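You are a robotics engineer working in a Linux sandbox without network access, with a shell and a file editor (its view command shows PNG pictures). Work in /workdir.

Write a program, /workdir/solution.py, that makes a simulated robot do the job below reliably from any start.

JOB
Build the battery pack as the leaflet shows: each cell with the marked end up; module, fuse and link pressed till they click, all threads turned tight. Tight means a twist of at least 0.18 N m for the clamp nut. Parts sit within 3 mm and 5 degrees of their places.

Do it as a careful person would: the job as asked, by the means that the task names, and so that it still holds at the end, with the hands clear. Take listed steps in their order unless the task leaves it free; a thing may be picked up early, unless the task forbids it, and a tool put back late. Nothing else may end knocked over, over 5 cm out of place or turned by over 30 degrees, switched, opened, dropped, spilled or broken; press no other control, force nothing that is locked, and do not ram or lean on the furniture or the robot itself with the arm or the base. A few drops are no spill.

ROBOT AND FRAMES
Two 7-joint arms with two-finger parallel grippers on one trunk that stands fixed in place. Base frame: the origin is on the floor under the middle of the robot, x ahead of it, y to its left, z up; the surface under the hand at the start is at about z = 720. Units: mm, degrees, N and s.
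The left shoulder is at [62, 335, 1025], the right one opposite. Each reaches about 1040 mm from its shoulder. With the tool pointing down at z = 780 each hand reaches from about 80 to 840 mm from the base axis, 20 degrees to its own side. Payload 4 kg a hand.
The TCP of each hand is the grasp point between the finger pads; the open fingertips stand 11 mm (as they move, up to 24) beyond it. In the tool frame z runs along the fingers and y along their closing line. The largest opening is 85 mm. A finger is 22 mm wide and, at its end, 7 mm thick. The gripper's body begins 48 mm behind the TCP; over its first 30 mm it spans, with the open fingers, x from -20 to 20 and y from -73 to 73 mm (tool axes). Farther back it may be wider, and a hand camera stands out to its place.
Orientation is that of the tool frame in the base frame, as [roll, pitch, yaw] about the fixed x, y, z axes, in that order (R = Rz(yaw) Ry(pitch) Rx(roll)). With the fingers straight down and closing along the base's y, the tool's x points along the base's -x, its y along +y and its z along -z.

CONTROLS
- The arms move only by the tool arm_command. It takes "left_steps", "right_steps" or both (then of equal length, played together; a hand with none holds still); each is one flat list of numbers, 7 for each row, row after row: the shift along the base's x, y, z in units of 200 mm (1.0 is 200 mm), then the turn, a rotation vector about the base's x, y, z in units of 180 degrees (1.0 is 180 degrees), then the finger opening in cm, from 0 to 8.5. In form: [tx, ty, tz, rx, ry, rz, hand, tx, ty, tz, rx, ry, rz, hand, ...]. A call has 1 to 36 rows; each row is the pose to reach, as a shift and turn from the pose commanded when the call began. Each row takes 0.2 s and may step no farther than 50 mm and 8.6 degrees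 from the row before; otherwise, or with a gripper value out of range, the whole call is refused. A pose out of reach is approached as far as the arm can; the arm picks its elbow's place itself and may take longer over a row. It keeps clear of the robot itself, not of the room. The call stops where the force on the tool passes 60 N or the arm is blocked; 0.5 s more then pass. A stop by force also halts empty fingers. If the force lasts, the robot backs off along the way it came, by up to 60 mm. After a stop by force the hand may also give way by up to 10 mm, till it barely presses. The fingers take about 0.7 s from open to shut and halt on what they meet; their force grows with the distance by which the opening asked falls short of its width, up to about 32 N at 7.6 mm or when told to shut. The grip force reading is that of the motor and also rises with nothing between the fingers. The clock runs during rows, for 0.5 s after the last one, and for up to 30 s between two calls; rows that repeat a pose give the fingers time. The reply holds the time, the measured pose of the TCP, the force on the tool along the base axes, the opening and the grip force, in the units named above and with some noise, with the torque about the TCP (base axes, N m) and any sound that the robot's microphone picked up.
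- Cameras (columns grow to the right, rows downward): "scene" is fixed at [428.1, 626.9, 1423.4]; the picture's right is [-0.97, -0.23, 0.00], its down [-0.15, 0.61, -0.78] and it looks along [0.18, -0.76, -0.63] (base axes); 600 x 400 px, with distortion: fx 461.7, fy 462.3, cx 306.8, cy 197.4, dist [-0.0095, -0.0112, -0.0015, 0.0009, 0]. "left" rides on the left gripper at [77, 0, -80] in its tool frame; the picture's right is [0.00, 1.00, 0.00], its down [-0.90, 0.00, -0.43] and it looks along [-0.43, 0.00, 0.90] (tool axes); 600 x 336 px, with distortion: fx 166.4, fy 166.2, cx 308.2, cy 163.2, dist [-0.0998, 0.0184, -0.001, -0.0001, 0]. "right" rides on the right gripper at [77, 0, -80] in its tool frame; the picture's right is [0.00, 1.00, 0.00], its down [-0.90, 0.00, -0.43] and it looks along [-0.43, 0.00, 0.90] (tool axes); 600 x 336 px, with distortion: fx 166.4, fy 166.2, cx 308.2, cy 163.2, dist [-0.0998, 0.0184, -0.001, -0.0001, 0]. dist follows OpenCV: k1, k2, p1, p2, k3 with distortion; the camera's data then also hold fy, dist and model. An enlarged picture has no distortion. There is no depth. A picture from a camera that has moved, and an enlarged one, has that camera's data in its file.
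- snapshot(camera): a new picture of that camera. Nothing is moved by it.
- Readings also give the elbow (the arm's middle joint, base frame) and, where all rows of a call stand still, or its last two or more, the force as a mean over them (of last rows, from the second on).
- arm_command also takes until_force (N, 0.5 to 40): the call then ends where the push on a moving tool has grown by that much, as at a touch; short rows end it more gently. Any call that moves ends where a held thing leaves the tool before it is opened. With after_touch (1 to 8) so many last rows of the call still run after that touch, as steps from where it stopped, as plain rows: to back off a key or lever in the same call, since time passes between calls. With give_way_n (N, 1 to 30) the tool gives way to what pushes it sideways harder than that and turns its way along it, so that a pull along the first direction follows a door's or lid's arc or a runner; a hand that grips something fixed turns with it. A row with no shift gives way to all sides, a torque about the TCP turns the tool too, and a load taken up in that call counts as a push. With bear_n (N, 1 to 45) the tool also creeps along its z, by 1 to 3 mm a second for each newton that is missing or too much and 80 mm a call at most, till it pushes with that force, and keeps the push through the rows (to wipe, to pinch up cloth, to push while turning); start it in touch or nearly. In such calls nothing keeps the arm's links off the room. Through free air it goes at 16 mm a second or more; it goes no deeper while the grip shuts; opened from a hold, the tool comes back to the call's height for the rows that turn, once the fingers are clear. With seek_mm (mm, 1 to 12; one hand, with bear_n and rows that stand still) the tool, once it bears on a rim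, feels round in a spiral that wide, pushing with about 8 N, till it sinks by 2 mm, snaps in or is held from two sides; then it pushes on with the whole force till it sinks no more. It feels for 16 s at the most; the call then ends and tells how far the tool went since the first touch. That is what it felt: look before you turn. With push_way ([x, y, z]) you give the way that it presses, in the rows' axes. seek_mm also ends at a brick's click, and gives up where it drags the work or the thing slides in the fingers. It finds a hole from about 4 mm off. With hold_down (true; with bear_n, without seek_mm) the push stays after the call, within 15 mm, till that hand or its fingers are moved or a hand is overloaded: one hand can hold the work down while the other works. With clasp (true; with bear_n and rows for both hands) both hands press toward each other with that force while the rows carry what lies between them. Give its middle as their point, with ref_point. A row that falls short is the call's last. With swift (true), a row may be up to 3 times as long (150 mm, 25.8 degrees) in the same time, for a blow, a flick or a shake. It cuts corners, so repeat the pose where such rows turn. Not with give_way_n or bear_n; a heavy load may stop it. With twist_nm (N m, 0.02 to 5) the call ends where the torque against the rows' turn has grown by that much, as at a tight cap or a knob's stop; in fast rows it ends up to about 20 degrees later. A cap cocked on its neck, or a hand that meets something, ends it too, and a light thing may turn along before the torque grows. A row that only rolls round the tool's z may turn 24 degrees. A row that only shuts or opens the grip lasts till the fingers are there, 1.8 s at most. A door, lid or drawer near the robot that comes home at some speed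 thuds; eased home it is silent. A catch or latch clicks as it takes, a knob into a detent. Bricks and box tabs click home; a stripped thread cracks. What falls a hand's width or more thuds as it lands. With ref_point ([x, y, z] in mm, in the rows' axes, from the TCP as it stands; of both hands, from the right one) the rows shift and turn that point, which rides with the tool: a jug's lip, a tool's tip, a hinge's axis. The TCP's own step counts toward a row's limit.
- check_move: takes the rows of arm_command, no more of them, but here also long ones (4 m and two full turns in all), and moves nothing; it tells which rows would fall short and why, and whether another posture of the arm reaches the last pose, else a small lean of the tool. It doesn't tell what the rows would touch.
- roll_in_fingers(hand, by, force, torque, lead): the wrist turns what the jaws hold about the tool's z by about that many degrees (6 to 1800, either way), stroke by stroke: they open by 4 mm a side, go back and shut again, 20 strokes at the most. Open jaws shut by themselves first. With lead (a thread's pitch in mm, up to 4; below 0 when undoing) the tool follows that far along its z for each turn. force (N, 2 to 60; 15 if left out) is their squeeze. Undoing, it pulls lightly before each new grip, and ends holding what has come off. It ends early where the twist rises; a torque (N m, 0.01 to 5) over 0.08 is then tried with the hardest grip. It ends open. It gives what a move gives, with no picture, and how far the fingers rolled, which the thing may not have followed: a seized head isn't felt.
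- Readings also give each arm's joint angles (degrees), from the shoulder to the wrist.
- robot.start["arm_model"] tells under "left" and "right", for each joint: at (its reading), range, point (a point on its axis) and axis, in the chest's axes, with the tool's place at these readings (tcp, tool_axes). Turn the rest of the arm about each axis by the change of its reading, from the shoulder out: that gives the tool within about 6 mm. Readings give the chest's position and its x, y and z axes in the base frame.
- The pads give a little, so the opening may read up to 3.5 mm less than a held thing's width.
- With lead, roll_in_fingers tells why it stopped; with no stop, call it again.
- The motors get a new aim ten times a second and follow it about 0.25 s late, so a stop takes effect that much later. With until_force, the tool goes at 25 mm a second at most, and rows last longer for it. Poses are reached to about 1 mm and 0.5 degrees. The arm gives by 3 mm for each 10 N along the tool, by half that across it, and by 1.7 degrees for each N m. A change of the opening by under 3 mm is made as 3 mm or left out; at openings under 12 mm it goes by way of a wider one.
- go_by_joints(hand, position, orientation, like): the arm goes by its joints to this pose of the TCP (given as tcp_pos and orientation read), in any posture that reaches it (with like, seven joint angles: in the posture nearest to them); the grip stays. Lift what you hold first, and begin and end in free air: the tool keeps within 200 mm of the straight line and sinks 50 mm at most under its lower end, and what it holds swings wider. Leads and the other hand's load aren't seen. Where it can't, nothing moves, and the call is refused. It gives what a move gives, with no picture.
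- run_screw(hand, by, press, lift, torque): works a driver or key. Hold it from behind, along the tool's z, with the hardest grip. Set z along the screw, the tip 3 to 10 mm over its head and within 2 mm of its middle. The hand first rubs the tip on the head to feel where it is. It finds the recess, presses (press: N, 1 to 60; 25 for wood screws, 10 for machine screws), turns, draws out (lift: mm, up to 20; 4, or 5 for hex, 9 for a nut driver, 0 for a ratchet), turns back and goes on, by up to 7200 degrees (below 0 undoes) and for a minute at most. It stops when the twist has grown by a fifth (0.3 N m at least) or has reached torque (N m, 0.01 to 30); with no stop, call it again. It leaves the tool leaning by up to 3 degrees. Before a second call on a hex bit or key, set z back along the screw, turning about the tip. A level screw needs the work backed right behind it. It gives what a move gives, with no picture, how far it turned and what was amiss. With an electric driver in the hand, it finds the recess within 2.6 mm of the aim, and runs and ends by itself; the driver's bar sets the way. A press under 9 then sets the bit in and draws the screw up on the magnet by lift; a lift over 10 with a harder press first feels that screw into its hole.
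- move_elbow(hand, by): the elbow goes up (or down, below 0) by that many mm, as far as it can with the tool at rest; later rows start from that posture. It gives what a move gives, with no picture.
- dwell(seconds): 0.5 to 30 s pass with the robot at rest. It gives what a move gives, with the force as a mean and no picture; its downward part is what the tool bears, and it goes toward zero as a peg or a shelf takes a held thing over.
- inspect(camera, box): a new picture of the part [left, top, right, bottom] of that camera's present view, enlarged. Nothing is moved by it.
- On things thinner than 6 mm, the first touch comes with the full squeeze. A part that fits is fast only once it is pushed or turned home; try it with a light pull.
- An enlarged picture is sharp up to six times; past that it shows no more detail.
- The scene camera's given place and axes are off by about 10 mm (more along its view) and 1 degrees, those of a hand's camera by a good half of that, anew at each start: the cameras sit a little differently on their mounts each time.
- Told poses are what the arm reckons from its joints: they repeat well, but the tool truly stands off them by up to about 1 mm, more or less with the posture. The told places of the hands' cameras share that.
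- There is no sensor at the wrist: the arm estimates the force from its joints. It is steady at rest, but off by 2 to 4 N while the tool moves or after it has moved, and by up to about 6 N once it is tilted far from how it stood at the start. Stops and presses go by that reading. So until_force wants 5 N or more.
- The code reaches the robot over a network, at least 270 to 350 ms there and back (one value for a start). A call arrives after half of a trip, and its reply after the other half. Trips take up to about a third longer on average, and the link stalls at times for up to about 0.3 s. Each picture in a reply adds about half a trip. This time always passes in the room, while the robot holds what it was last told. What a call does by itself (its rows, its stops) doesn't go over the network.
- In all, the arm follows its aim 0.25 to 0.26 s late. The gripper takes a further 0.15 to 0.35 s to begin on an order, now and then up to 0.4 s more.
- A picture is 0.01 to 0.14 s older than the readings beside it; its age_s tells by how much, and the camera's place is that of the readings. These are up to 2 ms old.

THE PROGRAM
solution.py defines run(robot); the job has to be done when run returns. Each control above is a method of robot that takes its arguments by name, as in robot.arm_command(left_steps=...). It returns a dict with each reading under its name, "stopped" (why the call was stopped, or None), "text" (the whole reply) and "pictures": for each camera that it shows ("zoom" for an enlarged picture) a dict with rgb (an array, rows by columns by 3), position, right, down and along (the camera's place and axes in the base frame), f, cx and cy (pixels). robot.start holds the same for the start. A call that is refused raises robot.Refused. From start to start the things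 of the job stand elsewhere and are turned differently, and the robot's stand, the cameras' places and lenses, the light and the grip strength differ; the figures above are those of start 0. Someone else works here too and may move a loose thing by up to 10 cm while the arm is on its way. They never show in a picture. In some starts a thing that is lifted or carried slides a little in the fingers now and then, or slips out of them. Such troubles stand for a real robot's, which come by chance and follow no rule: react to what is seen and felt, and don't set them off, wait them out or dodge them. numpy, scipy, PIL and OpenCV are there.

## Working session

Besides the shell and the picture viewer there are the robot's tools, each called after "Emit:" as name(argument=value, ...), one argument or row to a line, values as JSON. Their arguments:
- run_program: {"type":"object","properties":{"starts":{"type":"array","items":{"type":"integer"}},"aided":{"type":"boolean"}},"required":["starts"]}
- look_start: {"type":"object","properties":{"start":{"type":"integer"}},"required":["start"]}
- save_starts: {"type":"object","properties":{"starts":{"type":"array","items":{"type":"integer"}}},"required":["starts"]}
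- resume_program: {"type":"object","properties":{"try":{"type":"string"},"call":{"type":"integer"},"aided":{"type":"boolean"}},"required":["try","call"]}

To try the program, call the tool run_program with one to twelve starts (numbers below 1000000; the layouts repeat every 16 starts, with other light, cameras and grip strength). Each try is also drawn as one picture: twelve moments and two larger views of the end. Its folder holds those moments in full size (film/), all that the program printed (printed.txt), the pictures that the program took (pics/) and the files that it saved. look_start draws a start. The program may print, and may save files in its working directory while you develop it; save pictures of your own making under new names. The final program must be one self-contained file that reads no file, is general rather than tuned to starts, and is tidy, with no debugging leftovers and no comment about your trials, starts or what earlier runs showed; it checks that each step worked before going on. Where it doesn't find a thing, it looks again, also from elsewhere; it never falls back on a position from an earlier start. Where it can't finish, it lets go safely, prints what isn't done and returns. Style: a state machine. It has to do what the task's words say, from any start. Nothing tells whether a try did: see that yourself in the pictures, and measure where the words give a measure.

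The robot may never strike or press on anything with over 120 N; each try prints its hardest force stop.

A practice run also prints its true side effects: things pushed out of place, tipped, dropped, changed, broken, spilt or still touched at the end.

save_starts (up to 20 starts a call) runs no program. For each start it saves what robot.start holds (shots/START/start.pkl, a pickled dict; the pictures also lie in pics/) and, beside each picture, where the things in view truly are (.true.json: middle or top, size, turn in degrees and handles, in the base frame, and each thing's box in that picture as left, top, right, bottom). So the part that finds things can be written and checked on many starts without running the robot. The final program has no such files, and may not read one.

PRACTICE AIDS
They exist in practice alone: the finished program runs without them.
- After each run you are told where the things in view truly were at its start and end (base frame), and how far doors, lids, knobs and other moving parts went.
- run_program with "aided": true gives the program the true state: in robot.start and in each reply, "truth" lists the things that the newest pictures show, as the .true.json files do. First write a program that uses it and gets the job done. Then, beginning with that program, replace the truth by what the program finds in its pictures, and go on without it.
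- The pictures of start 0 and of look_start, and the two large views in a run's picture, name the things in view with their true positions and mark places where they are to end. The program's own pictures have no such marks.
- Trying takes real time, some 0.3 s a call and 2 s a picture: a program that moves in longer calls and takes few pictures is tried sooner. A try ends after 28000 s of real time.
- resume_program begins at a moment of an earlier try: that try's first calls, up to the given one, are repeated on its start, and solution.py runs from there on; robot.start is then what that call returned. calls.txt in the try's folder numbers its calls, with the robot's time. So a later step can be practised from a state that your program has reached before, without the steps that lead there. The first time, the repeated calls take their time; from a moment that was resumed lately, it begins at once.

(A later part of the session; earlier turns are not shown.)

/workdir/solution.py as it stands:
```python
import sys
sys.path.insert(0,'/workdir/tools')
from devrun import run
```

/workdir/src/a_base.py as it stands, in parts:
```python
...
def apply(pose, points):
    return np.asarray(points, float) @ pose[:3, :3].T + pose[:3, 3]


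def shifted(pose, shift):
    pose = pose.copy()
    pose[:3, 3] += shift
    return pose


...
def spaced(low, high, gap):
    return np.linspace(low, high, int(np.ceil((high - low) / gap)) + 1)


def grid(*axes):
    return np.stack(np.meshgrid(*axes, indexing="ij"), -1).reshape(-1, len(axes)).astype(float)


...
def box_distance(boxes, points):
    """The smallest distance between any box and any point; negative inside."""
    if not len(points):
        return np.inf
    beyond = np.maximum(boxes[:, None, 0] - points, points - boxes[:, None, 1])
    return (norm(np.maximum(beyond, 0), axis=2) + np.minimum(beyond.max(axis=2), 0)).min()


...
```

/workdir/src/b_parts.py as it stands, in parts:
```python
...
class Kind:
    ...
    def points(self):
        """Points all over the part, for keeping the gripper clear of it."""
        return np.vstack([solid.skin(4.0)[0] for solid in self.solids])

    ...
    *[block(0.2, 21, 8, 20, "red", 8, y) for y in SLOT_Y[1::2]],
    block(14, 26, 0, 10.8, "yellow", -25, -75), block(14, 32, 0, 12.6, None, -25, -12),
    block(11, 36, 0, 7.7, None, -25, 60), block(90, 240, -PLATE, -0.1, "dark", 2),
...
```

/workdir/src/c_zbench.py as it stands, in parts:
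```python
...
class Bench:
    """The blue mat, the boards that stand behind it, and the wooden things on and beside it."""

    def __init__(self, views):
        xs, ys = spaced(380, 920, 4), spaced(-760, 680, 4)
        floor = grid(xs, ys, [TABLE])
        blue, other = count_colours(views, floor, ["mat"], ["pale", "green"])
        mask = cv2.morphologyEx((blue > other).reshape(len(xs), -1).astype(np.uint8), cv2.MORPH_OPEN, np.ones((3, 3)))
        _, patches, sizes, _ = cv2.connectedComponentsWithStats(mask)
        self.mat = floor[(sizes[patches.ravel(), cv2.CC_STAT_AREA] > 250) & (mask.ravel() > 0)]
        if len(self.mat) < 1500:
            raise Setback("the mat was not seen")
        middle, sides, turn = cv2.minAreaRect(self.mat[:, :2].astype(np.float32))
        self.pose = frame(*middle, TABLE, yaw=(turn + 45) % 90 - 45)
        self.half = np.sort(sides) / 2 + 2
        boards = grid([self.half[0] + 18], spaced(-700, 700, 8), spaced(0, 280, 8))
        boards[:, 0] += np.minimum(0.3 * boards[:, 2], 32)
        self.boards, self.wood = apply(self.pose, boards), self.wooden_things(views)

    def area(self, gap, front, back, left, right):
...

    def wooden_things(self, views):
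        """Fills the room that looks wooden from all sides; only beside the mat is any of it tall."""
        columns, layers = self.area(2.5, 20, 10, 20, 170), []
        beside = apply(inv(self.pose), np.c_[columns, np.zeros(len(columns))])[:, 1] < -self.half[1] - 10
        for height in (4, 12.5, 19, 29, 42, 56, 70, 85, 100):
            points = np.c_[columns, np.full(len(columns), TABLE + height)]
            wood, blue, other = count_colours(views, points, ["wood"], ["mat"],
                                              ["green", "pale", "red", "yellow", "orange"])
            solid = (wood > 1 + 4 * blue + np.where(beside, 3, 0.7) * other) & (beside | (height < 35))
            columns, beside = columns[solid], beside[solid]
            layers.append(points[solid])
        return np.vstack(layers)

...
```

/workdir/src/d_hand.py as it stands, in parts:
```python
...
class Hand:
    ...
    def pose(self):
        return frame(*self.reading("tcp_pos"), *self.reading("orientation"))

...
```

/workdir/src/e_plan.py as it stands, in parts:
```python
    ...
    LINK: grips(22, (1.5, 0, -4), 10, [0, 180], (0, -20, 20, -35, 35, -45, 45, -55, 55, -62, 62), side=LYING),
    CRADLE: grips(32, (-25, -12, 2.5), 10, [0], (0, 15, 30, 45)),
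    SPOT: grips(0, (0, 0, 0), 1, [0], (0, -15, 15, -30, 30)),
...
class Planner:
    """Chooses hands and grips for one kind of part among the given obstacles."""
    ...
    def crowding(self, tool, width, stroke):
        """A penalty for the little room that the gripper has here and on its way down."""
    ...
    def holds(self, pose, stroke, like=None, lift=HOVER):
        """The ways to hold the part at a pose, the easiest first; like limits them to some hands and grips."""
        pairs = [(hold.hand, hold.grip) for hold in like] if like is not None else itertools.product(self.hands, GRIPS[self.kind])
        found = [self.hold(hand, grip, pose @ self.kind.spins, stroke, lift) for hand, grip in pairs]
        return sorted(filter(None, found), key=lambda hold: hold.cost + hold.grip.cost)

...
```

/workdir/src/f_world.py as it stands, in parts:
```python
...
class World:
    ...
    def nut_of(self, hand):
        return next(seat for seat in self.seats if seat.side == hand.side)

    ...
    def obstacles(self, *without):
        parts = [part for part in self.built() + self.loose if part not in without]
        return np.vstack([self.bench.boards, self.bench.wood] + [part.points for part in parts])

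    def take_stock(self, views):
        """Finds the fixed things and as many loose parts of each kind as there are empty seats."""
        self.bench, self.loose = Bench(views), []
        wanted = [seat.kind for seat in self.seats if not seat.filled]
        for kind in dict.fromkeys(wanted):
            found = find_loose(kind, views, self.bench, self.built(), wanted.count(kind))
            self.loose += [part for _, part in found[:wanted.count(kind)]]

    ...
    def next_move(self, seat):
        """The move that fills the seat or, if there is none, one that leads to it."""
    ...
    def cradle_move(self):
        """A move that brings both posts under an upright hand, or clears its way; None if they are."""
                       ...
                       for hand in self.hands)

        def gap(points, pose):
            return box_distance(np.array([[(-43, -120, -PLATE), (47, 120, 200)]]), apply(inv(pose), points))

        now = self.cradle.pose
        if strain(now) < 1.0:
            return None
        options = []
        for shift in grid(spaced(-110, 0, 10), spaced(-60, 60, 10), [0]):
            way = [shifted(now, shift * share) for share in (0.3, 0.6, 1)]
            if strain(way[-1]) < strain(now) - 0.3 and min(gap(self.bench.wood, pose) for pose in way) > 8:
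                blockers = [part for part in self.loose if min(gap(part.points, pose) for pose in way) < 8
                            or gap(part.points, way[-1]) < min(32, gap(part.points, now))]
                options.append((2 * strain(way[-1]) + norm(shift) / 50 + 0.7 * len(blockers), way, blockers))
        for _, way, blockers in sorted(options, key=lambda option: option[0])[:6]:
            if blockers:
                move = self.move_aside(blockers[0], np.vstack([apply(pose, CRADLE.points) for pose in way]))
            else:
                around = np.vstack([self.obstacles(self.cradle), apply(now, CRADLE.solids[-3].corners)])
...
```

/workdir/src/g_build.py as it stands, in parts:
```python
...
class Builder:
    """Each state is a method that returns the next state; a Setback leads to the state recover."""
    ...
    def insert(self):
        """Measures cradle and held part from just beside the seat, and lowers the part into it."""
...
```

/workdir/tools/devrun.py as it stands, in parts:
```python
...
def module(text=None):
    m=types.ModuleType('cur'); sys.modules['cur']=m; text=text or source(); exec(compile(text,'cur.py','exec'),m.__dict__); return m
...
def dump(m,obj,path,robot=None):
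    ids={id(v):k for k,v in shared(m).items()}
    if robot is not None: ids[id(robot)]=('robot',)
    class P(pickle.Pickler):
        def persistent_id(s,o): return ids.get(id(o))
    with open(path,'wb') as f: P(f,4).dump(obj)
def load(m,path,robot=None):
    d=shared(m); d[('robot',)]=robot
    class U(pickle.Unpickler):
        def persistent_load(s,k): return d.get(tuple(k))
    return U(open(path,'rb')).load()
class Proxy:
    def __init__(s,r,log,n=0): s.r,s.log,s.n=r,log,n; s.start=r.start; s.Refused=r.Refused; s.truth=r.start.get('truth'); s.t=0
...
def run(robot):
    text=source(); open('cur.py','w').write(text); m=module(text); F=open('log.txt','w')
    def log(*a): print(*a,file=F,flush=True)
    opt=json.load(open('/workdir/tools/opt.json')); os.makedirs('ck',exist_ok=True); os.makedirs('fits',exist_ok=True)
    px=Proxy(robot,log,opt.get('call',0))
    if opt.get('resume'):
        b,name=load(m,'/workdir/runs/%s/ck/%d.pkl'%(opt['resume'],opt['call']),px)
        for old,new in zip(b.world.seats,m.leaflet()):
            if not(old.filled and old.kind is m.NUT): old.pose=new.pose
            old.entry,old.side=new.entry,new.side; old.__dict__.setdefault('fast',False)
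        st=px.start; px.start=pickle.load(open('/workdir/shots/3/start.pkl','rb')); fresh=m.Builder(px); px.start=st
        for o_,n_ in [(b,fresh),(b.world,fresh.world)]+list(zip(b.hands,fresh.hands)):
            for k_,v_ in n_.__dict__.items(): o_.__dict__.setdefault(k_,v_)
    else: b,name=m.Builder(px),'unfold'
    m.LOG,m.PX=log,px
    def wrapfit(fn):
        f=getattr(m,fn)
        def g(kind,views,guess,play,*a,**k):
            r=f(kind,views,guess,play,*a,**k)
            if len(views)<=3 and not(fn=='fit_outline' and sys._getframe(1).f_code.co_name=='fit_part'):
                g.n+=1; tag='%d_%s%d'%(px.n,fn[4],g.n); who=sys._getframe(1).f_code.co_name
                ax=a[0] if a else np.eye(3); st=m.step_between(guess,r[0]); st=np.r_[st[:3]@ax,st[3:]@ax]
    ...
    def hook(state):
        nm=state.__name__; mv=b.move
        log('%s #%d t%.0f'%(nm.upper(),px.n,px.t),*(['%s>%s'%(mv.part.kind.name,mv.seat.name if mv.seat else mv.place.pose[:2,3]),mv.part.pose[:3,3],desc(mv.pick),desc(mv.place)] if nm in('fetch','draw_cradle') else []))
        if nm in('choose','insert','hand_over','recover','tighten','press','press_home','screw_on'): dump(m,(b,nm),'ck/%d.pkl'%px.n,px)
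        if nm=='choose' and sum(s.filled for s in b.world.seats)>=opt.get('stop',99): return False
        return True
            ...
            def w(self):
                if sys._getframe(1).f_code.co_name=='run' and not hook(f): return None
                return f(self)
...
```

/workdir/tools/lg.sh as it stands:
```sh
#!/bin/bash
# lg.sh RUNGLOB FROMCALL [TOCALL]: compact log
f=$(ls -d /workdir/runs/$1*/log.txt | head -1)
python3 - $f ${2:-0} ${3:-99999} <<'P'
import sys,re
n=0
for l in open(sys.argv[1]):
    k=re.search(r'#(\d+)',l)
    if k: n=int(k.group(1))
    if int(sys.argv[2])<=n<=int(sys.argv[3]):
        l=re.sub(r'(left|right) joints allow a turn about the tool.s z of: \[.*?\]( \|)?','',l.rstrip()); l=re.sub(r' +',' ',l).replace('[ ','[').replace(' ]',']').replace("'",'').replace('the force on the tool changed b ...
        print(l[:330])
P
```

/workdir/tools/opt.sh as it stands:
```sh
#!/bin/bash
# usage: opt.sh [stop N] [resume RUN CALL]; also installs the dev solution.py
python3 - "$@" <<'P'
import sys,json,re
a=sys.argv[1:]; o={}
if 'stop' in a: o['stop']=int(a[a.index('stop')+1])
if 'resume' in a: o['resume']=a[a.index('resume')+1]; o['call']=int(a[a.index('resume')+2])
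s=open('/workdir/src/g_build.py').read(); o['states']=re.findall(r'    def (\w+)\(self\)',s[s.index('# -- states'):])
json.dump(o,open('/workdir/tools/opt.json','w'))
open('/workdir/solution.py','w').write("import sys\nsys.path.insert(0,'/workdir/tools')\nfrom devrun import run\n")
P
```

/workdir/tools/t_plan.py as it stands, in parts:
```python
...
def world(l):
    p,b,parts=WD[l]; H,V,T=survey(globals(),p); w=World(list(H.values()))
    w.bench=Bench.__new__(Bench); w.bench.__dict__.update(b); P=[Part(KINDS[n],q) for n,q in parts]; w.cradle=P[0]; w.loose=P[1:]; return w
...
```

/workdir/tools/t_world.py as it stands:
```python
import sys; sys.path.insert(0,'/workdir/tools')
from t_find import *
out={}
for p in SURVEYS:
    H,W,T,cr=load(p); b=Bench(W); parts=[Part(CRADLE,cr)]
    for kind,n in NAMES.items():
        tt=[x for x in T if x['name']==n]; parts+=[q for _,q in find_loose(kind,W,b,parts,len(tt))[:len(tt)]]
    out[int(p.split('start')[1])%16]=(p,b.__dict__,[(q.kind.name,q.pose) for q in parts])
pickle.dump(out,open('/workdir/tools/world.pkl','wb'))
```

```bash
cd /workdir; tools/lg.sh 020_start3 317
```

```text
CHOOSE #317 t0
EXAMINE #317 t0
 #319 t628 r p[714.6 -368.4 867.9] w85.0 F[0 1 1] j[-19 19 48 171]
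 #322 t635 r p[669.8 -420.7 868.5] w85.0 F[0 1 0] j[-2 -29 38 68]
 fit 323_p1 examine nut step [-1.37 -0.64 0. 0. -0. 0.] [0.94 0.87] err [0.27 0.12 0.16] tilt 0.0/0
CHOOSE #323 t635
EXAMINE #323 t635
 #325 t642 r p[520.2 -360.4 868.] w85.0 F[0 1 2] j[-27 26 28 160]
 #328 t648 r p[475.2 -412.6 868.6] w85.0 F[0 1 1] j[-17 -37 23 88]
 fit 329_p2 examine nut step [-0.77 1.58 -0.01 0. -0. -0.] [0.96 0.88] err [0.2 0.08 0.03] tilt 0.0/0
CHOOSE #329 t648
FETCH #329 t648 nut>right nut [538.2 -365.92 729.53] r+0/-29:0.1 r+0/-168:0.1
 #331 t657 r p[538.2 -366.1 807.9] w33.6 F[0 -1 0] j[-20 19 44 138]
 fit 332_p3 fetch nut step [0.12 0.09 0. -0. -0. -0.] [0.88 0.89] err [0.32 0.17 0.03] tilt 0.0/0
 #333 t658 r p[538.3 -365.8 792.5] w33.6 F[2 0 1] j[-19 20 42 138]
 #334 t661 r {uf8} p[538.5 -365.4 747.9] w33.6 F[0 0 2] j[-16 21 36 137]
 #335 t663 r p[538.5 -365.5 748.2] w25.5 F[1 0 2] j[-16 21 36 137]
 #336 t665 r p[538.5 -366.4 808.2] w25.5 F[2 0 0] j[-20 19 44 138]
INSERT #336 t665
 #338 t671 r p[602.6 -186.5 860.9] w25.5 F[1 0 0] j[14 -11 60 6]
 label (8, array([-0.43, 0.16, -0.19, -0.01]))
 fit 340_o1 check_hold nut step [0.04 0.02 0.1 0. 0. -0.] [0.83] err [1.26 -0.76 -0.25] tilt 0.1/0
 #342 t675 r p[682.3 -226.7 860.] w25.5 F[0 -1 0] j[15 -13 71 10]
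 #343 t676 r p[682.2 -226.7 860.] w25.5 F[0 -1 1] j[15 -13 71 10]
 #344 t678 r {uf8} p[682.5 -226.7 841.1] w25.5 F[1 0 1] j[15 -13 68 10]
 #345 t680 r {uf9} p[682.5 -225.4 836.5] w25.5 F[-1 2 5] j[15 -13 68 10]
SCREW_ON #345 t680
 #346 t739 r roll_in_fingers{by: 1512.0, force: 20, torque: 0.06, lead: 1.0} p[681.7 -225.2 834.9] w38.8 F[2 0 0] j[38 -33 72 -169] fingers rolled: 730.0 | strokes: 5
 tq [0.33, 0.51, 0.15] [(cradle, [669.0, -117.0, 765.0], -94.0), (clamp, [689.0, -118.0, 793.0], 0), (strip, [689.0, -118.0, 806.0], 0), (nut, [682.0, -225.0, 814.0], 0)]
 #348 t807 r roll_in_fingers{by: 782.0, force: 20, torque: 0.06, lead: 1.0} p[681.6 -226.1 834.] w38.8 F[2 0 1] j[36 -32 72 -160] fingers rolled: 710.0 | strokes: 5
 tq [0.4, 0.3, 0.17] [(cradle, [668.0, -118.0, 765.0], -94.0), (clamp, [688.0, -119.0, 793.0], 0), (strip, [688.0, -118.0, 806.0], 0), (nut, [681.0, -226.0, 812.0], 0)]
 #350 t830 r roll_in_fingers{by: 72.0, force: 20, torque: 0.06, lead: 1.0} p[680.1 -226.6 834.] w38.8 F[0 0 1] j[26 -22 70 -117] fingers rolled: 72.0 | strokes: 2
 tq [0.27, 0.18, 0.16] [(cradle, [668.0, -118.0, 765.0], -94.0), (clamp, [688.0, -119.0, 793.0], 0), (strip, [688.0, -118.0, 806.0], 0), (nut, [681.0, -226.0, 811.0], 0)]
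RELEASE #351 t830
 #352 t832 r p[680.1 -226.7 833.9] w33.6 F[0 0 1] j[26 -22 70 -117]
 #353 t834 r p[680.4 -226.1 894.1] w33.6 F[2 -1 1] j[26 -21 78 -118]
CHOOSE #353 t834
PRINT Setback in choose: no way was found to hold the nut
RECOVER #353 t834
END t834 [left nut, guard module, fuse, link]
```

View /workdir/runs/020_start3/film.png

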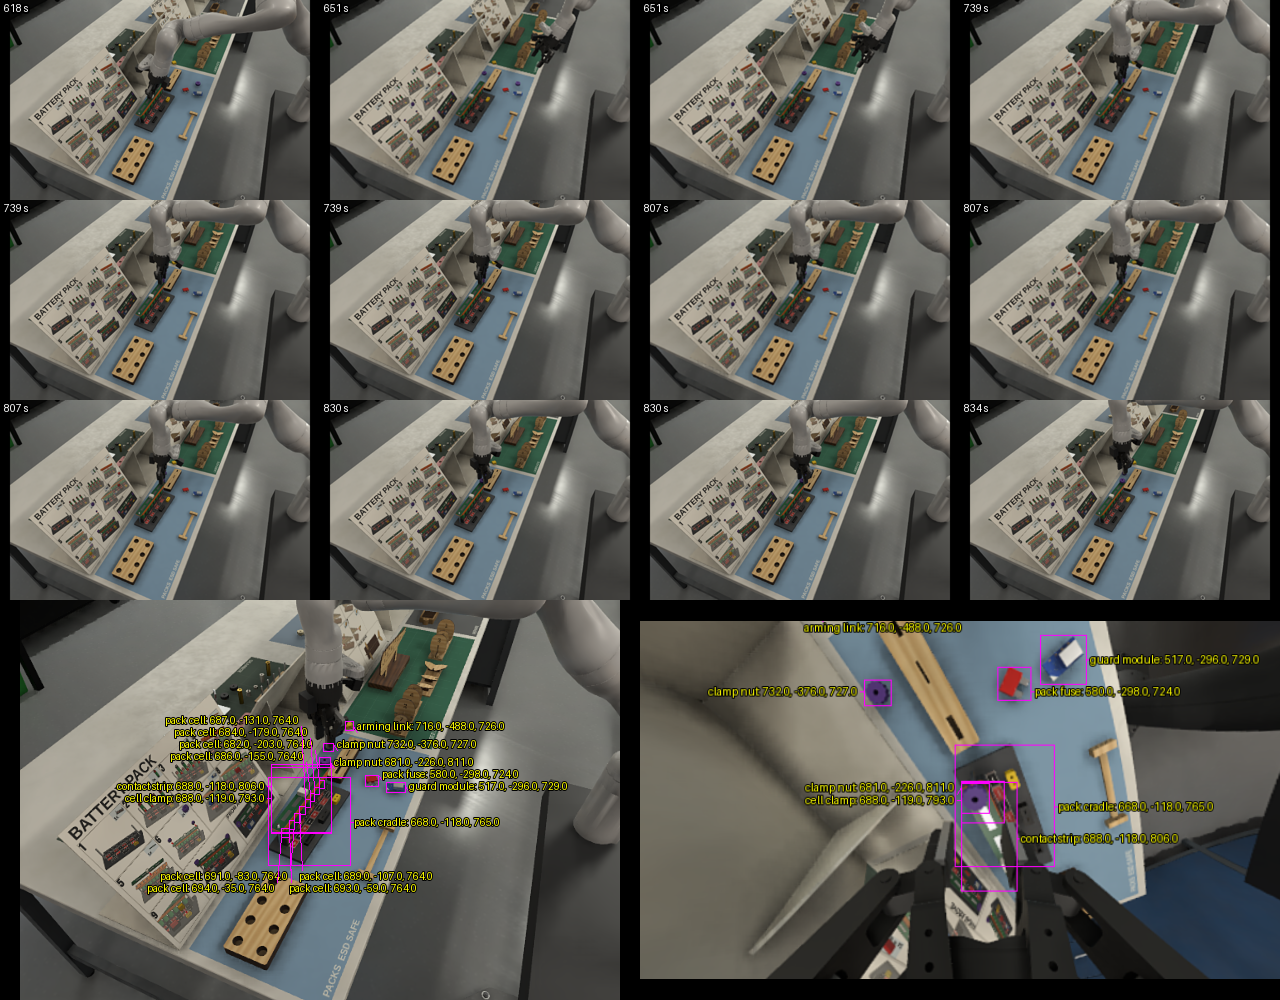

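```bash
cd /workdir; cat > tools/ck.py <<'P'
"""from ck import * ; b=ck('020_start3',353)"""
import sys,glob; sys.path.insert(0,'/workdir/tools')
import devrun, numpy as np, time
m=devrun.module()
def ck(run,call):
    b,name=devrun.load(m,glob.glob('/workdir/runs/%s*/ck/%d.pkl'%(run,call))[0]); return b
P
cd tools; python3 - <<'P'
from ck import *
b=ck('020_start3',353); w=b.world
globals().update({k:v for k,v in vars(m).items() if not k.startswith('__')})
def strain(pose): return [hand.strain(pose @ shifted(w.nut_of(hand).pose, UP * 14) @ NUT.spins @ GRIPS[NUT][0].tool).min() for hand in w.hands]
now=w.cradle.pose; print(now[:3,3],strain(now))
def gap(points, pose): return box_distance(np.array([[(-43, -120, -PLATE), (47, 120, 200)]]), apply(inv(pose), points))
print(gap(w.bench.wood,now))
for sh in [(-10,0),(-20,0),(-30,0),(-20,20),(0,30),(0,60),(-40,0),(-40,30),(-70,0)]:
    p=shifted(now,(*sh,0)); print(sh,np.round(strain(p),2),gap(w.bench.wood,p))
around = np.vstack([w.obstacles(w.cradle), apply(now, CRADLE.solids[-3].corners)])
pl=Planner(w.hands,CRADLE,around)
print(pl.holds(now,PICK_STROKE))
for g in GRIPS[CRADLE]:
    print(g.lean,[h.strain([now@g.tool]) for h in w.hands],pl.crowding(now@g.tool,g.width,PICK_STROKE))
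print(w.cradle_move())
P
```

```text
[ 666.46 -117.42  731.33] [np.float64(15.263437504462471), np.float64(0.11029237410595578)]
-14.169062196319487
(-10, 0) [2.22 0.09] -19.671244385853583
(-20, 0) [1.11 0.07] -28.6097531983346
(-30, 0) [0.67 0.05] -29.671244385853583
(-20, 20) [0.63 0.07] -19.671244385853583
(0, 30) [1.34 0.13] -11.672677697602126
(0, 60) [0.64 0.15] -3.943288125836972
(-40, 0) [0.39 0.03] -29.671244385853583
(-40, 30) [0.25 0.04] -19.671244385853583
(-70, 0) [0.21 0.  ] -12.268980812751352
[Hold(hand=<cur.Hand object at 0x7f7b0ede4b90>, grip=Grip(tool=array([[ -0.97,   0.  ,   0.26, -28.61],
       [  0.  ,   1.  ,   0.  , -12.  ],
       [ -0.26,   0.  ,  -0.97,  27.95],
       [  0.  ,   0.  ,   0.  ,   1.  ]]), width=32, cost=0.0625, lean=15), pose=array([[   1.  ,    0.05,    0.  ,  666.46],
       [  -0.05,    1.  ,    0.  , -117.42],
       [   0.  ,    0.  ,    1.  ,  731.33],
       [   0.  ,    0.  ,    0.  ,    1.  ]]), cost=np.float64(0.1065690843301344)), Hold(hand=<cur.Hand object at 0x7f7b0ede4b90>, grip=Grip(tool=array([[ -1.  ,   0.  ,   0.  , -24.84],
       [  0.  ,   1.  ,   0.  , -12.  ],
       [ -0.  ,   0.  ,  -1.  ,  25.9 ],
       [  0.  ,   0.  ,   0.  ,   1.  ]]), width=32, cost=0.0, lean=0), pose=array([[   1.  ,    0.05,    0.  ,  666.46],
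       [  -0.05,    1.  ,    0.  , -117.42],
       [   0.  ,    0.  ,    1.  ,  731.33],
       [   0.  ,    0.  ,    0.  ,    1.  ]]), cost=np.float64(0.19110644282414427)), Hold(hand=<cur.Hand object at 0x7f7af74c96a0>, grip=Grip(tool=array([[ -0.97,   0.  ,   0.26, -28.61],
       [  0.  ,   1.  ,   0.  , -12.  ],
       [ -0.26,   0.  ,  -0.97,  27.95],
       [  0.  ,   0.  ,   0.  ,   1.  ]]), width=32, cost=0.0625, lean=15), pose=array([[   1.  ,    0.05,    0.  ,  666.46],
       [  -0.05,    1.  ,    0.  , -117.42],
       [   0.  ,    0.  ,    1.  ,  731.33],
       [   0.  ,    0.  ,    0.  ,    1.  ]]), cost=np.float64(0.3204711988509107)), Hold(hand=<cur.Hand object at 0x7f7af74c96a0>, grip=Grip(tool=array([[ -0.87,   0.  ,   0.5 , -31.1 ],
       [  0.  ,   1.  ,   0.  , -12.  ],
       [ -0.5 ,   0.  ,  -0.87,  28.26],
       [  0.  ,   0.  ,   0.  ,   1.  ]]), width=32, cost=0.25, lean=30), pose=array([[   1.  ,    0.05,    0.  ,  666.46],
       [  -0.05,    1.  ,    0.  , -117.42],
       [   0.  ,    0.  ,    1.  ,  731.33],
       [   0.  ,    0.  ,    0.  ,    1.  ]]), cost=np.float64(0.15526339035543996)), Hold(hand=<cur.Hand object at 0x7f7b0ede4b90>, grip=Grip(tool=array([[ -0.87,   0.  ,   0.5 , -31.1 ],
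       [  0.  ,   1.  ,   0.  , -12.  ],
       [ -0.5 ,   0.  ,  -0.87,  28.26],
       [  0.  ,   0.  ,   0.  ,   1.  ]]), width=32, cost=0.25, lean=30), pose=array([[   1.  ,    0.05,    0.  ,  666.46],
       [  -0.05,    1.  ,    0.  , -117.42],
       [   0.  ,    0.  ,    1.  ,  731.33],
       [   0.  ,    0.  ,    0.  ,    1.  ]]), cost=np.float64(0.3039101118384533)), Hold(hand=<cur.Hand object at 0x7f7af74c96a0>, grip=Grip(tool=array([[ -0.71,   0.  ,   0.71, -33.77],
       [  0.  ,   1.  ,   0.  , -12.  ],
       [ -0.71,   0.  ,  -0.71,  26.82],
       [  0.  ,   0.  ,   0.  ,   1.  ]]), width=32, cost=0.5625, lean=45), pose=array([[   1.  ,    0.05,    0.  ,  666.46],
       [  -0.05,    1.  ,    0.  , -117.42],
       [   0.  ,    0.  ,    1.  ,  731.33],
       [   0.  ,    0.  ,    0.  ,    1.  ]]), cost=np.float64(0.14748362755194516)), Hold(hand=<cur.Hand object at 0x7f7b0ede4b90>, grip=Grip(tool=array([[ -0.71,   0.  ,   0.71, -33.77],
       [  0.  ,   1.  ,   0.  , -12.  ],
       [ -0.71,   0.  ,  -0.71,  26.82],
       [  0.  ,   0.  ,   0.  ,   1.  ]]), width=32, cost=0.5625, lean=45), pose=array([[   1.  ,    0.05,    0.  ,  666.46],
       [  -0.05,    1.  ,    0.  , -117.42],
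       [   0.  ,    0.  ,    1.  ,  731.33],
       [   0.  ,    0.  ,    0.  ,    1.  ]]), cost=np.float64(1.4168911348771436))]
0 [array([50.86]), array([0.14])] 0.0
15 [array([0.3]), array([0.11])] 0.0
30 [array([0.16]), array([0.3])] 0.0
45 [array([0.15]), array([1.42])] 0.0
None
```

```bash
cd /workdir/tools; cat > plotw.py <<'P'
from ck import *
import cv2
def plot(w,path='/tmp/w.png',extra=None):
    s=1.1; img=np.full((int(520*s),int(1150*s),3),255,np.uint8)
    def px(p): return np.c_[(480-p[:,1])*s,(900-p[:,0])*s].astype(int)
    def dots(p,c):
        for u,v in px(p): cv2.circle(img,(int(u),int(v)),1,c,-1)
    dots(w.bench.mat,(250,225,200)); dots(w.bench.boards[w.bench.boards[:,2]<725],(0,0,0))
    wd=w.bench.wood
    for z in np.unique(wd[:,2]): dots(wd[wd[:,2]==z],(0,int(max(0,200-2.5*(z-720))),200))
    dots(w.cradle.points[w.cradle.points[:,2]<734],(90,90,90))
    for p in w.loose: dots(p.points,{'cell':(0,160,0),'clamp':(0,120,255),'contact strip':(0,90,0),'nut':(160,0,120),'guard module':(200,0,0),'fuse':(0,0,255),'link':(0,220,220)}[p.kind.name])
    if extra is not None: dots(extra,(255,0,255))
    if path: cv2.imwrite(path,img)
    return img
if __name__=='__main__':
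    a=sys.argv[1:]; cv2.imwrite('/tmp/w.png',np.vstack([plot(ck(r,int(c)).world,None) for r,c in zip(a[::2],a[1::2])]))
P
python3 plotw.py 018_start3 76 020_start3 353
```

```text
(no output)
```

View /tmp/w.png

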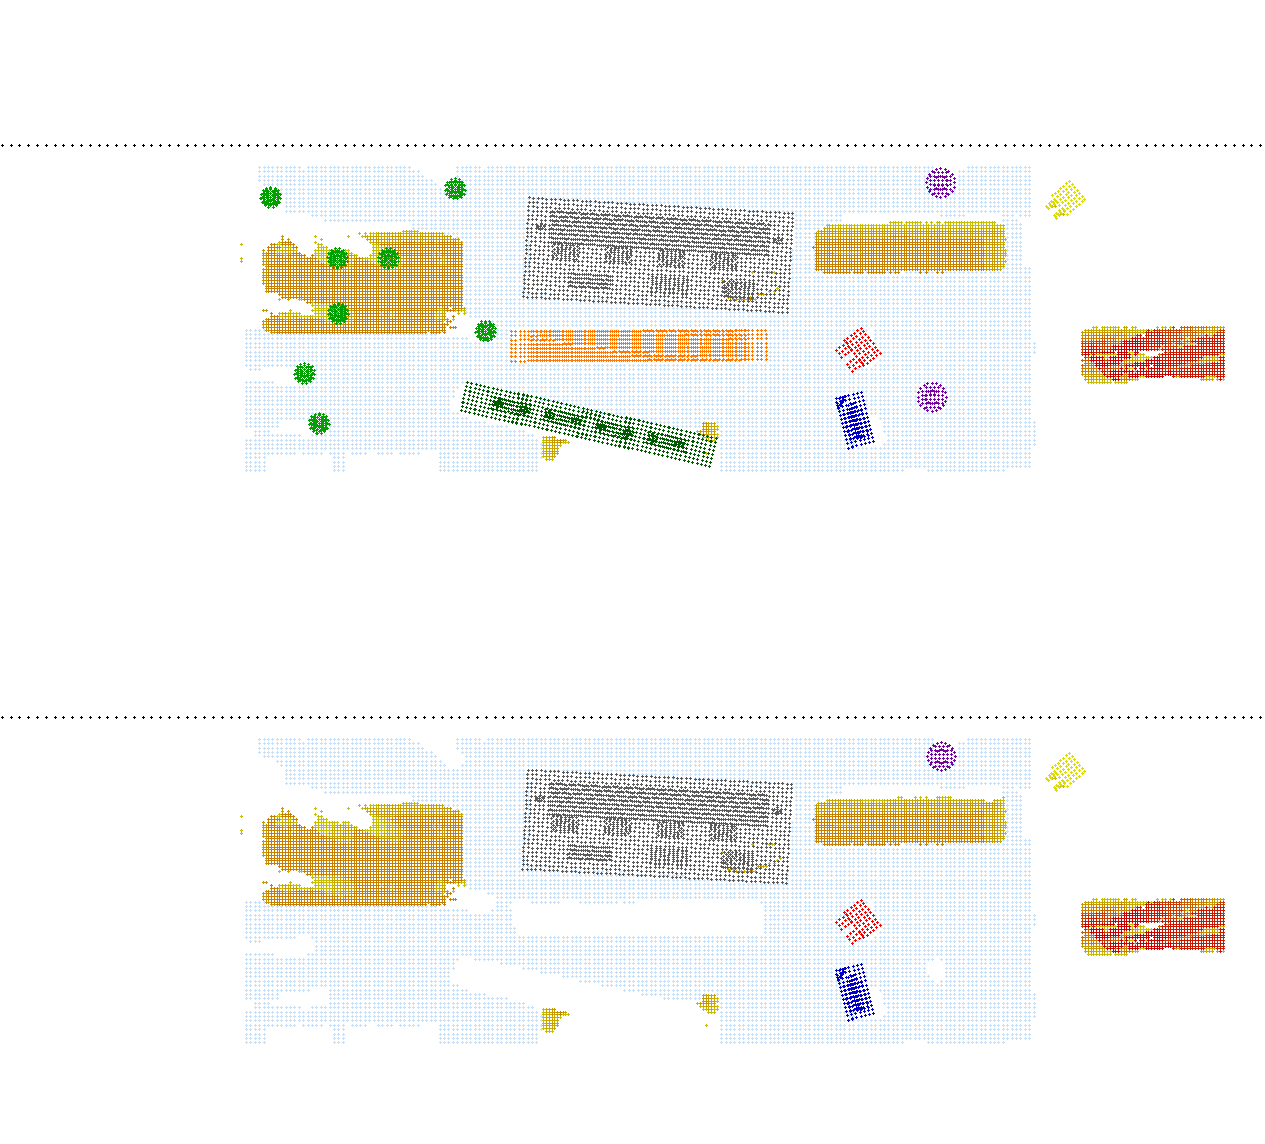

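```bash
cd /workdir; python3 - <<'P'
s=open('src/c_zbench.py').read()
s=s.replace("""    def __init__(self, views):
        xs, ys""","""    def __init__(self, views, cradle):
        xs, ys""")
s=s.replace("self.wooden_things(views)\n","self.wooden_things(views, cradle)\n")
s=s.replace("def wooden_things(self, views):","def wooden_things(self, views, cradle):")
s=s.replace("""        beside = apply(inv""","""        columns = columns[cKDTree(cradle.points[:, :2]).query(columns)[0] > 4]
        beside = apply(inv""")
s=s.replace("""            columns, beside = columns[solid], beside[solid]
""","""            solid[solid] = cKDTree(columns[solid]).query_ball_point(columns[solid], 6, return_length=True) > 5
            columns, beside = columns[solid], beside[solid]
""")
open('src/c_zbench.py','w').write(s)
s=open('src/f_world.py').read()
s=s.replace("Bench(views), []","Bench(views, self.cradle), []")
s=s.replace("min(gap(self.bench.wood, pose) for pose in way) > 8:","min(gap(self.bench.wood, pose) for pose in way) > least:")
s=s.replace("        options = []\n        for shift in grid(spaced(-110","        options, least = [], min(8, gap(self.bench.wood, now) - 0.5)\n        for shift in grid(spaced(-110")
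open('src/f_world.py','w').write(s)
s=open('tools/devrun.py').read()
s=s.replace("    else: b,name=m.Builder(px),'unfold'","""        w_=b.world.bench; w_.wood=w_.wood[m.cKDTree(b.world.cradle.points[:,:2]).query(w_.wood[:,:2])[0]>4]
    else: b,name=m.Builder(px),'unfold'""")
open('tools/devrun.py','w').write(s)
P
grep -n "Bench(" tools/*.py; cd tools; python3 - <<'P'
from ck import *
b=ck('020_start3',353); w=b.world
w_=b.world.bench; w_.wood=w_.wood[m.cKDTree(b.world.cradle.points[:,:2]).query(w_.wood[:,:2])[0]>4]
t=time.time(); mv=w.cradle_move(); print(time.time()-t, mv.part.kind.name, mv.place.pose[:3,3]-w.cradle.pose[:3,3])
w.cradle.pose=mv.place.pose
t=time.time(); mv=w.next_move(w.seats[11]); print(time.time()-t, mv.part.kind.name, mv.pick.hand.name, mv.place.pose[:3,3], mv.cost)
P
cd ..; ls runs/020_start3/ck; tail -5 runs/020_start3/calls.txt; tools/opt.sh resume 020_start3 353
```

```text
tools/t_find.py:23:    H,W,T,cr=load(p); t=time.time(); b=Bench(W); t0=t; print(p[-3:],end=''); parts=[Part(CRADLE,cr)]
tools/t_world.py:5:    H,W,T,cr=load(p); b=Bench(W); parts=[Part(CRADLE,cr)]
1.0704326629638672 cradle [-40.  10.   0.]
0.6099483966827393 nut right [537.69  39.44 729.7 ] 2.4107620522724713
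317.pkl
323.pkl
329.pkl
336.pkl
345.pkl
353.pkl
349 807.4 s snapshot
350 829.8 s roll_in_fingers
351 830.1 s snapshot
352 831.7 s arm_command
353 834.3 s arm_command
```

Emit:
resume_program(
  try="020_start3",
  call=353,
  aided=true,
)

```text
start 3: the program ran to its end; ended at 834 s after 0 calls; force stops 0; side effects: none; picture: runs/021_start3/film.png
truly, at the start (base frame, mm): pack cradle middle [667.0, -118.0, 765.0], turned -94.0 degrees; pack cell middle [515.0, 192.0, 752.0], turned 98.0 degrees; pack cell middle [720.0, 234.0, 752.0], turned 165.0 degrees; pack cell middle [615.0, 173.0, 758.0], turned -90.0 degrees; pack cell middle [665.0, 173.0, 758.0], turned -90.0 degrees; pack cell middle [560.0, 204.0, 752.0], turned -67.0 degrees; pack cell middle [665.0, 127.0, 758.0], turned -90.0 degrees; pack cell middle [599.0, 39.0, 752.0], turned 169.0 degrees; pack cell middle [729.0, 66.0, 752.0], turned -22.0 degrees; cell clamp middle [585.0, -100.0, 726.0], turned -90.0 degrees; contact strip middle [514.0, -54.0, 738.0], turned 77.0 degrees; clamp nut middle [538.0, -366.0, 727.0], turned 120.0 degrees; clamp nut middle [732.0, -376.0, 727.0], turned 13.0 degrees; guard module middle [517.0, -296.0, 729.0], turned -166.0 degrees; pack fuse middle [580.0, -298.0, 724.0], turned 38.0 degrees; arming link middle [716.0, -488.0, 726.0], turned 43.0 degrees
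truly, at the end (base frame, mm): pack cradle middle [668.0, -118.0, 765.0], turned -94.0 degrees; pack cell middle [686.0, -155.0, 764.0], turned 112.0 degrees; pack cell middle [682.0, -203.0, 764.0], turned -6.0 degrees; pack cell middle [684.0, -179.0, 764.0], turned -151.0 degrees; pack cell middle [689.0, -107.0, 764.0], turned -108.0 degrees; pack cell middle [691.0, -83.0, 764.0], turned 20.0 degrees; pack cell middle [693.0, -59.0, 764.0], turned -48.0 degrees; pack cell middle [694.0, -35.0, 764.0], turned 176.0 degrees; pack cell middle [687.0, -131.0, 764.0], turned -57.0 degrees; cell clamp middle [688.0, -119.0, 793.0], turned -94.0 degrees; contact strip middle [688.0, -118.0, 806.0], turned -94.0 degrees; clamp nut middle [681.0, -226.0, 811.0], turned -90.0 degrees; clamp nut middle [732.0, -376.0, 727.0], turned 13.0 degrees; guard module middle [517.0, -296.0, 729.0], turned -166.0 degrees; pack fuse middle [580.0, -298.0, 724.0], turned 38.0 degrees; arming link middle [716.0, -488.0, 726.0], turned 43.0 degrees
```

```bash
cd /workdir; python3 - <<'P'
s=open('tools/devrun.py').read()
s=s.replace("'screw_on'): dump(","'screw_on') and not os.path.exists('ck/%d.pkl'%px.n): dump(")
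s=s.replace("        for old,new in zip(b.world","        name=opt.get('as',name)\n        for old,new in zip(b.world")
open('tools/devrun.py','w').write(s)
s=open('tools/opt.sh').read()
s=s.replace("if 'resume' in a","if 'as' in a: o['as']=a[a.index('as')+1]\nif 'resume' in a")
open('tools/opt.sh','w').write(s)
P
tools/opt.sh resume 020_start3 353 as choose
```

```text
(no output)
```

Emit:
resume_program(
  try="020_start3",
  call=353,
  aided=true,
)

```text
start 3: the program ran to its end; ended at 856 s after 9 calls; force stops 0; side effects: bp base is still touched; picture: runs/022_start3/film.png
truly, at the start (base frame, mm): pack cradle middle [667.0, -118.0, 765.0], turned -94.0 degrees; pack cell middle [515.0, 192.0, 752.0], turned 98.0 degrees; pack cell middle [720.0, 234.0, 752.0], turned 165.0 degrees; pack cell middle [615.0, 173.0, 758.0], turned -90.0 degrees; pack cell middle [665.0, 173.0, 758.0], turned -90.0 degrees; pack cell middle [560.0, 204.0, 752.0], turned -67.0 degrees; pack cell middle [665.0, 127.0, 758.0], turned -90.0 degrees; pack cell middle [599.0, 39.0, 752.0], turned 169.0 degrees; pack cell middle [729.0, 66.0, 752.0], turned -22.0 degrees; cell clamp middle [585.0, -100.0, 726.0], turned -90.0 degrees; contact strip middle [514.0, -54.0, 738.0], turned 77.0 degrees; clamp nut middle [538.0, -366.0, 727.0], turned 120.0 degrees; clamp nut middle [732.0, -376.0, 727.0], turned 13.0 degrees; guard module middle [517.0, -296.0, 729.0], turned -166.0 degrees; pack fuse middle [580.0, -298.0, 724.0], turned 38.0 degrees; arming link middle [716.0, -488.0, 726.0], turned 43.0 degrees
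truly, at the end (base frame, mm): pack cradle middle [668.0, -118.0, 765.0], turned -94.0 degrees; pack cell middle [686.0, -155.0, 764.0], turned 112.0 degrees; pack cell middle [682.0, -203.0, 765.0], turned -6.0 degrees; pack cell middle [684.0, -179.0, 765.0], turned -151.0 degrees; pack cell middle [689.0, -107.0, 764.0], turned -108.0 degrees; pack cell middle [691.0, -83.0, 764.0], turned 20.0 degrees; pack cell middle [692.0, -59.0, 764.0], turned -48.0 degrees; pack cell middle [694.0, -35.0, 764.0], turned 176.0 degrees; pack cell middle [687.0, -131.0, 764.0], turned -57.0 degrees; cell clamp middle [688.0, -119.0, 793.0], turned -94.0 degrees; contact strip middle [688.0, -118.0, 806.0], turned -94.0 degrees; clamp nut middle [732.0, -376.0, 727.0], turned 13.0 degrees; guard module middle [517.0, -296.0, 729.0], turned -166.0 degrees; pack fuse middle [580.0, -298.0, 724.0], turned 38.0 degrees; arming link middle [716.0, -488.0, 726.0], turned 43.0 degrees; strip rest middle [499.0, -92.0, 726.0], turned -91.0 degrees
Setback in draw_cradle: the fingers shut to 36 mm, not to 32 mm
```

```bash
cd /workdir; tools/lg.sh 022_start3 317; ls runs/022_start3/film
```

```text
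CHOOSE #353 t0
DRAW_CRADLE #353 t0 cradle>[626.46 -107.42] [666.46 -117.42 731.33] r+0/-3:0.2 r+0/-3:0.1
 #355 t844 r p[646.2 -139.8 887.6] w40.9 F[2 -1 2] j[-30 25 74 108]
 #356 t847 r p[641.7 -128. 886.9] w40.9 F[1 0 1] j[-38 31 75 140]
 label (16, array([0.29, -0.21, -0.06, -0.63]))
 #359 t850 r p[641.4 -127.9 847.2] w40.9 F[1 0 1] j[-37 32 70 138]
 #360 t851 r p[641.8 -127.2 801.4] w40.9 F[2 -1 0] j[-36 34 65 137]
 #361 t854 r {uf8} p[641.3 -127.7 756.4] w40.9 F[1 -1 1] j[-34 35 60 136]
 #362 t856 r p[641.4 -127.8 757.2] w36.0 F[0 -2 1] j[-34 35 60 136]
PRINT Setback in draw_cradle: the fingers shut to 36 mm, not to 32 mm
RECOVER #362 t856
END t856 [left nut, guard module, fuse, link]
00_832s.png
01_832s.png
02_832s.png
03_832s.png
04_832s.png
05_832s.png
06_856s.png
07_856s.png
08_856s.png
09_856s.png
10_856s.png
11_856s.png
```

View /workdir/runs/022_start3/film.png

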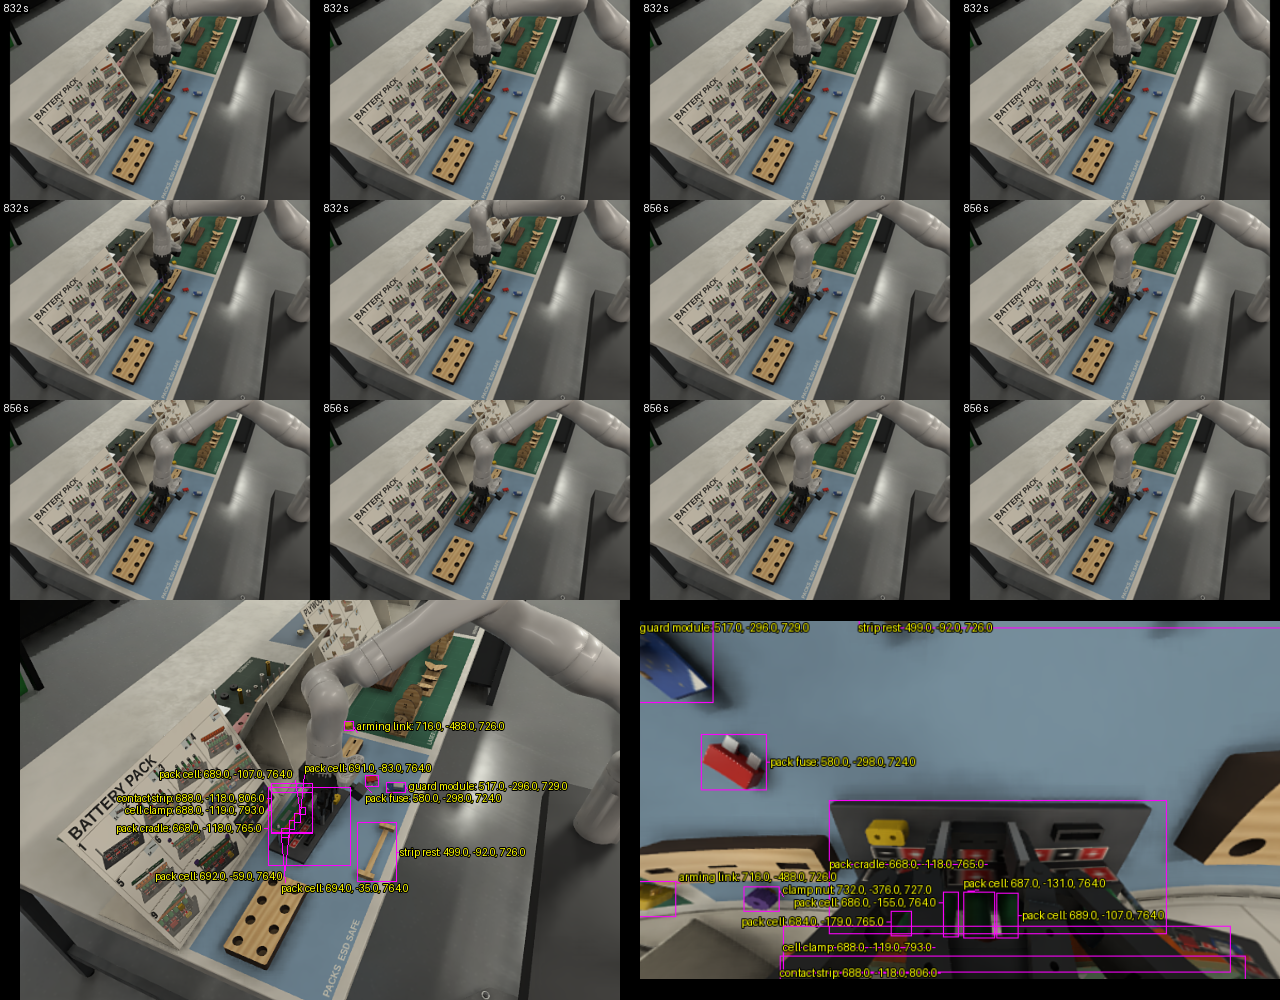

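```bash
cd /workdir; ls runs/022_start3/pics | tail; python3 -c "
import cv2,glob
f=sorted(glob.glob('runs/022_start3/pics/*.png'))[-1]; im=cv2.imread(f); cv2.imwrite('/tmp/a.png',cv2.resize(im,None,fx=2,fy=2,interpolation=cv2.INTER_CUBIC))"
```

```text
407_zoom.json
407_zoom.png
```

View /tmp/a.png

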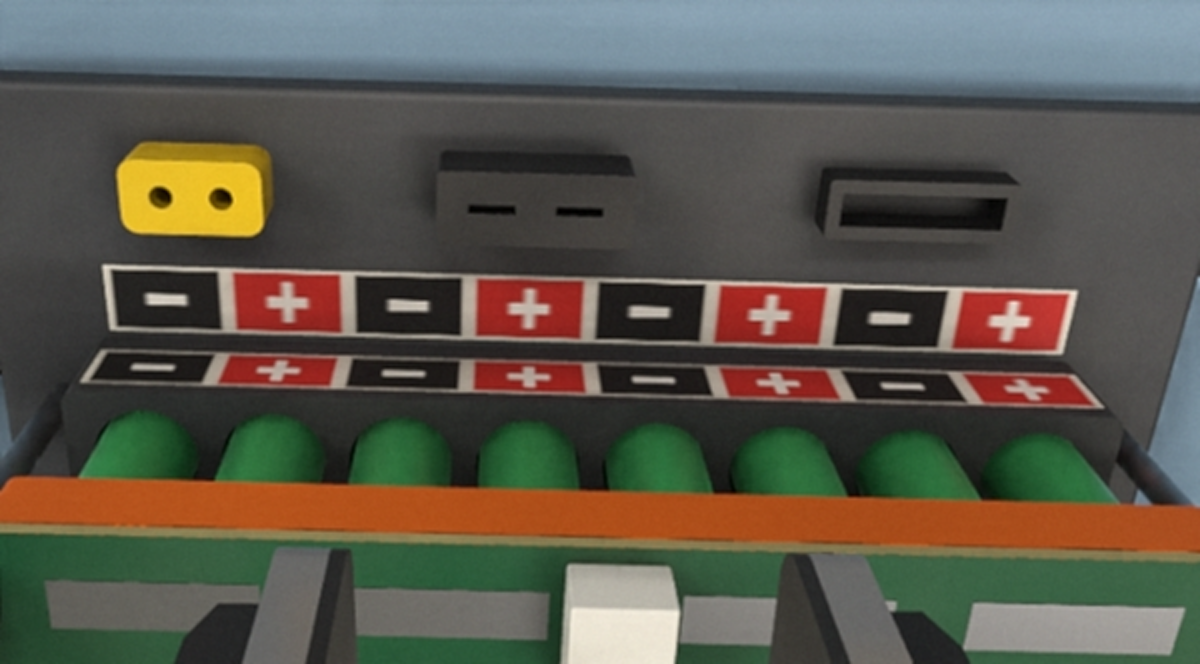

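```bash
cd /workdir; sed -i 's/block(14, 32, 0, 12.6/block(14, 36, 0, 12.6/' src/b_parts.py; sed -i 's/CRADLE: grips(32,/CRADLE: grips(36,/' src/e_plan.py; sed -i 's/Bench(W)/Bench(W,Part(CRADLE,cr))/' tools/t_find.py tools/t_world.py; tools/opt.sh resume 020_start3 353 as choose
```

```text
(no output)
```

Emit:
resume_program(
  try="020_start3",
  call=353,
  aided=true,
)

```text
start 3: the program ran to its end; ended at 1358 s after 123 calls; force stops 0; side effects: bp guard is still touched; picture: runs/023_start3/film.png
truly, at the start (base frame, mm): pack cradle middle [667.0, -118.0, 765.0], turned -94.0 degrees; pack cell middle [515.0, 192.0, 752.0], turned 98.0 degrees; pack cell middle [720.0, 234.0, 752.0], turned 165.0 degrees; pack cell middle [615.0, 173.0, 758.0], turned -90.0 degrees; pack cell middle [665.0, 173.0, 758.0], turned -90.0 degrees; pack cell middle [560.0, 204.0, 752.0], turned -67.0 degrees; pack cell middle [665.0, 127.0, 758.0], turned -90.0 degrees; pack cell middle [599.0, 39.0, 752.0], turned 169.0 degrees; pack cell middle [729.0, 66.0, 752.0], turned -22.0 degrees; cell clamp middle [585.0, -100.0, 726.0], turned -90.0 degrees; contact strip middle [514.0, -54.0, 738.0], turned 77.0 degrees; clamp nut middle [538.0, -366.0, 727.0], turned 120.0 degrees; clamp nut middle [732.0, -376.0, 727.0], turned 13.0 degrees; guard module middle [517.0, -296.0, 729.0], turned -166.0 degrees; pack fuse middle [580.0, -298.0, 724.0], turned 38.0 degrees; arming link middle [716.0, -488.0, 726.0], turned 43.0 degrees
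truly, at the end (base frame, mm): pack cradle middle [617.0, -107.0, 765.0], turned -97.0 degrees; pack cell middle [633.0, -145.0, 764.0], turned 109.0 degrees; pack cell middle [627.0, -192.0, 764.0], turned -9.0 degrees; pack cell middle [630.0, -169.0, 764.0], turned -156.0 degrees; pack cell middle [639.0, -97.0, 764.0], turned -112.0 degrees; pack cell middle [642.0, -73.0, 764.0], turned 17.0 degrees; pack cell middle [644.0, -50.0, 764.0], turned -51.0 degrees; pack cell middle [647.0, -26.0, 764.0], turned 173.0 degrees; pack cell middle [636.0, -121.0, 764.0], turned -59.0 degrees; cell clamp middle [637.0, -109.0, 793.0], turned -97.0 degrees; contact strip middle [637.0, -108.0, 805.0], turned -97.0 degrees; clamp nut middle [624.0, -215.0, 810.0], turned -50.0 degrees; clamp nut middle [650.0, -3.0, 810.0], turned 31.0 degrees; guard module middle [521.0, -296.0, 729.0], turned -167.0 degrees; pack fuse middle [580.0, -298.0, 724.0], turned 38.0 degrees; arming link middle [716.0, -488.0, 726.0], turned 43.0 degrees
Setback in fetch: the fingers shut to 31 mm, not to 24 mm
```

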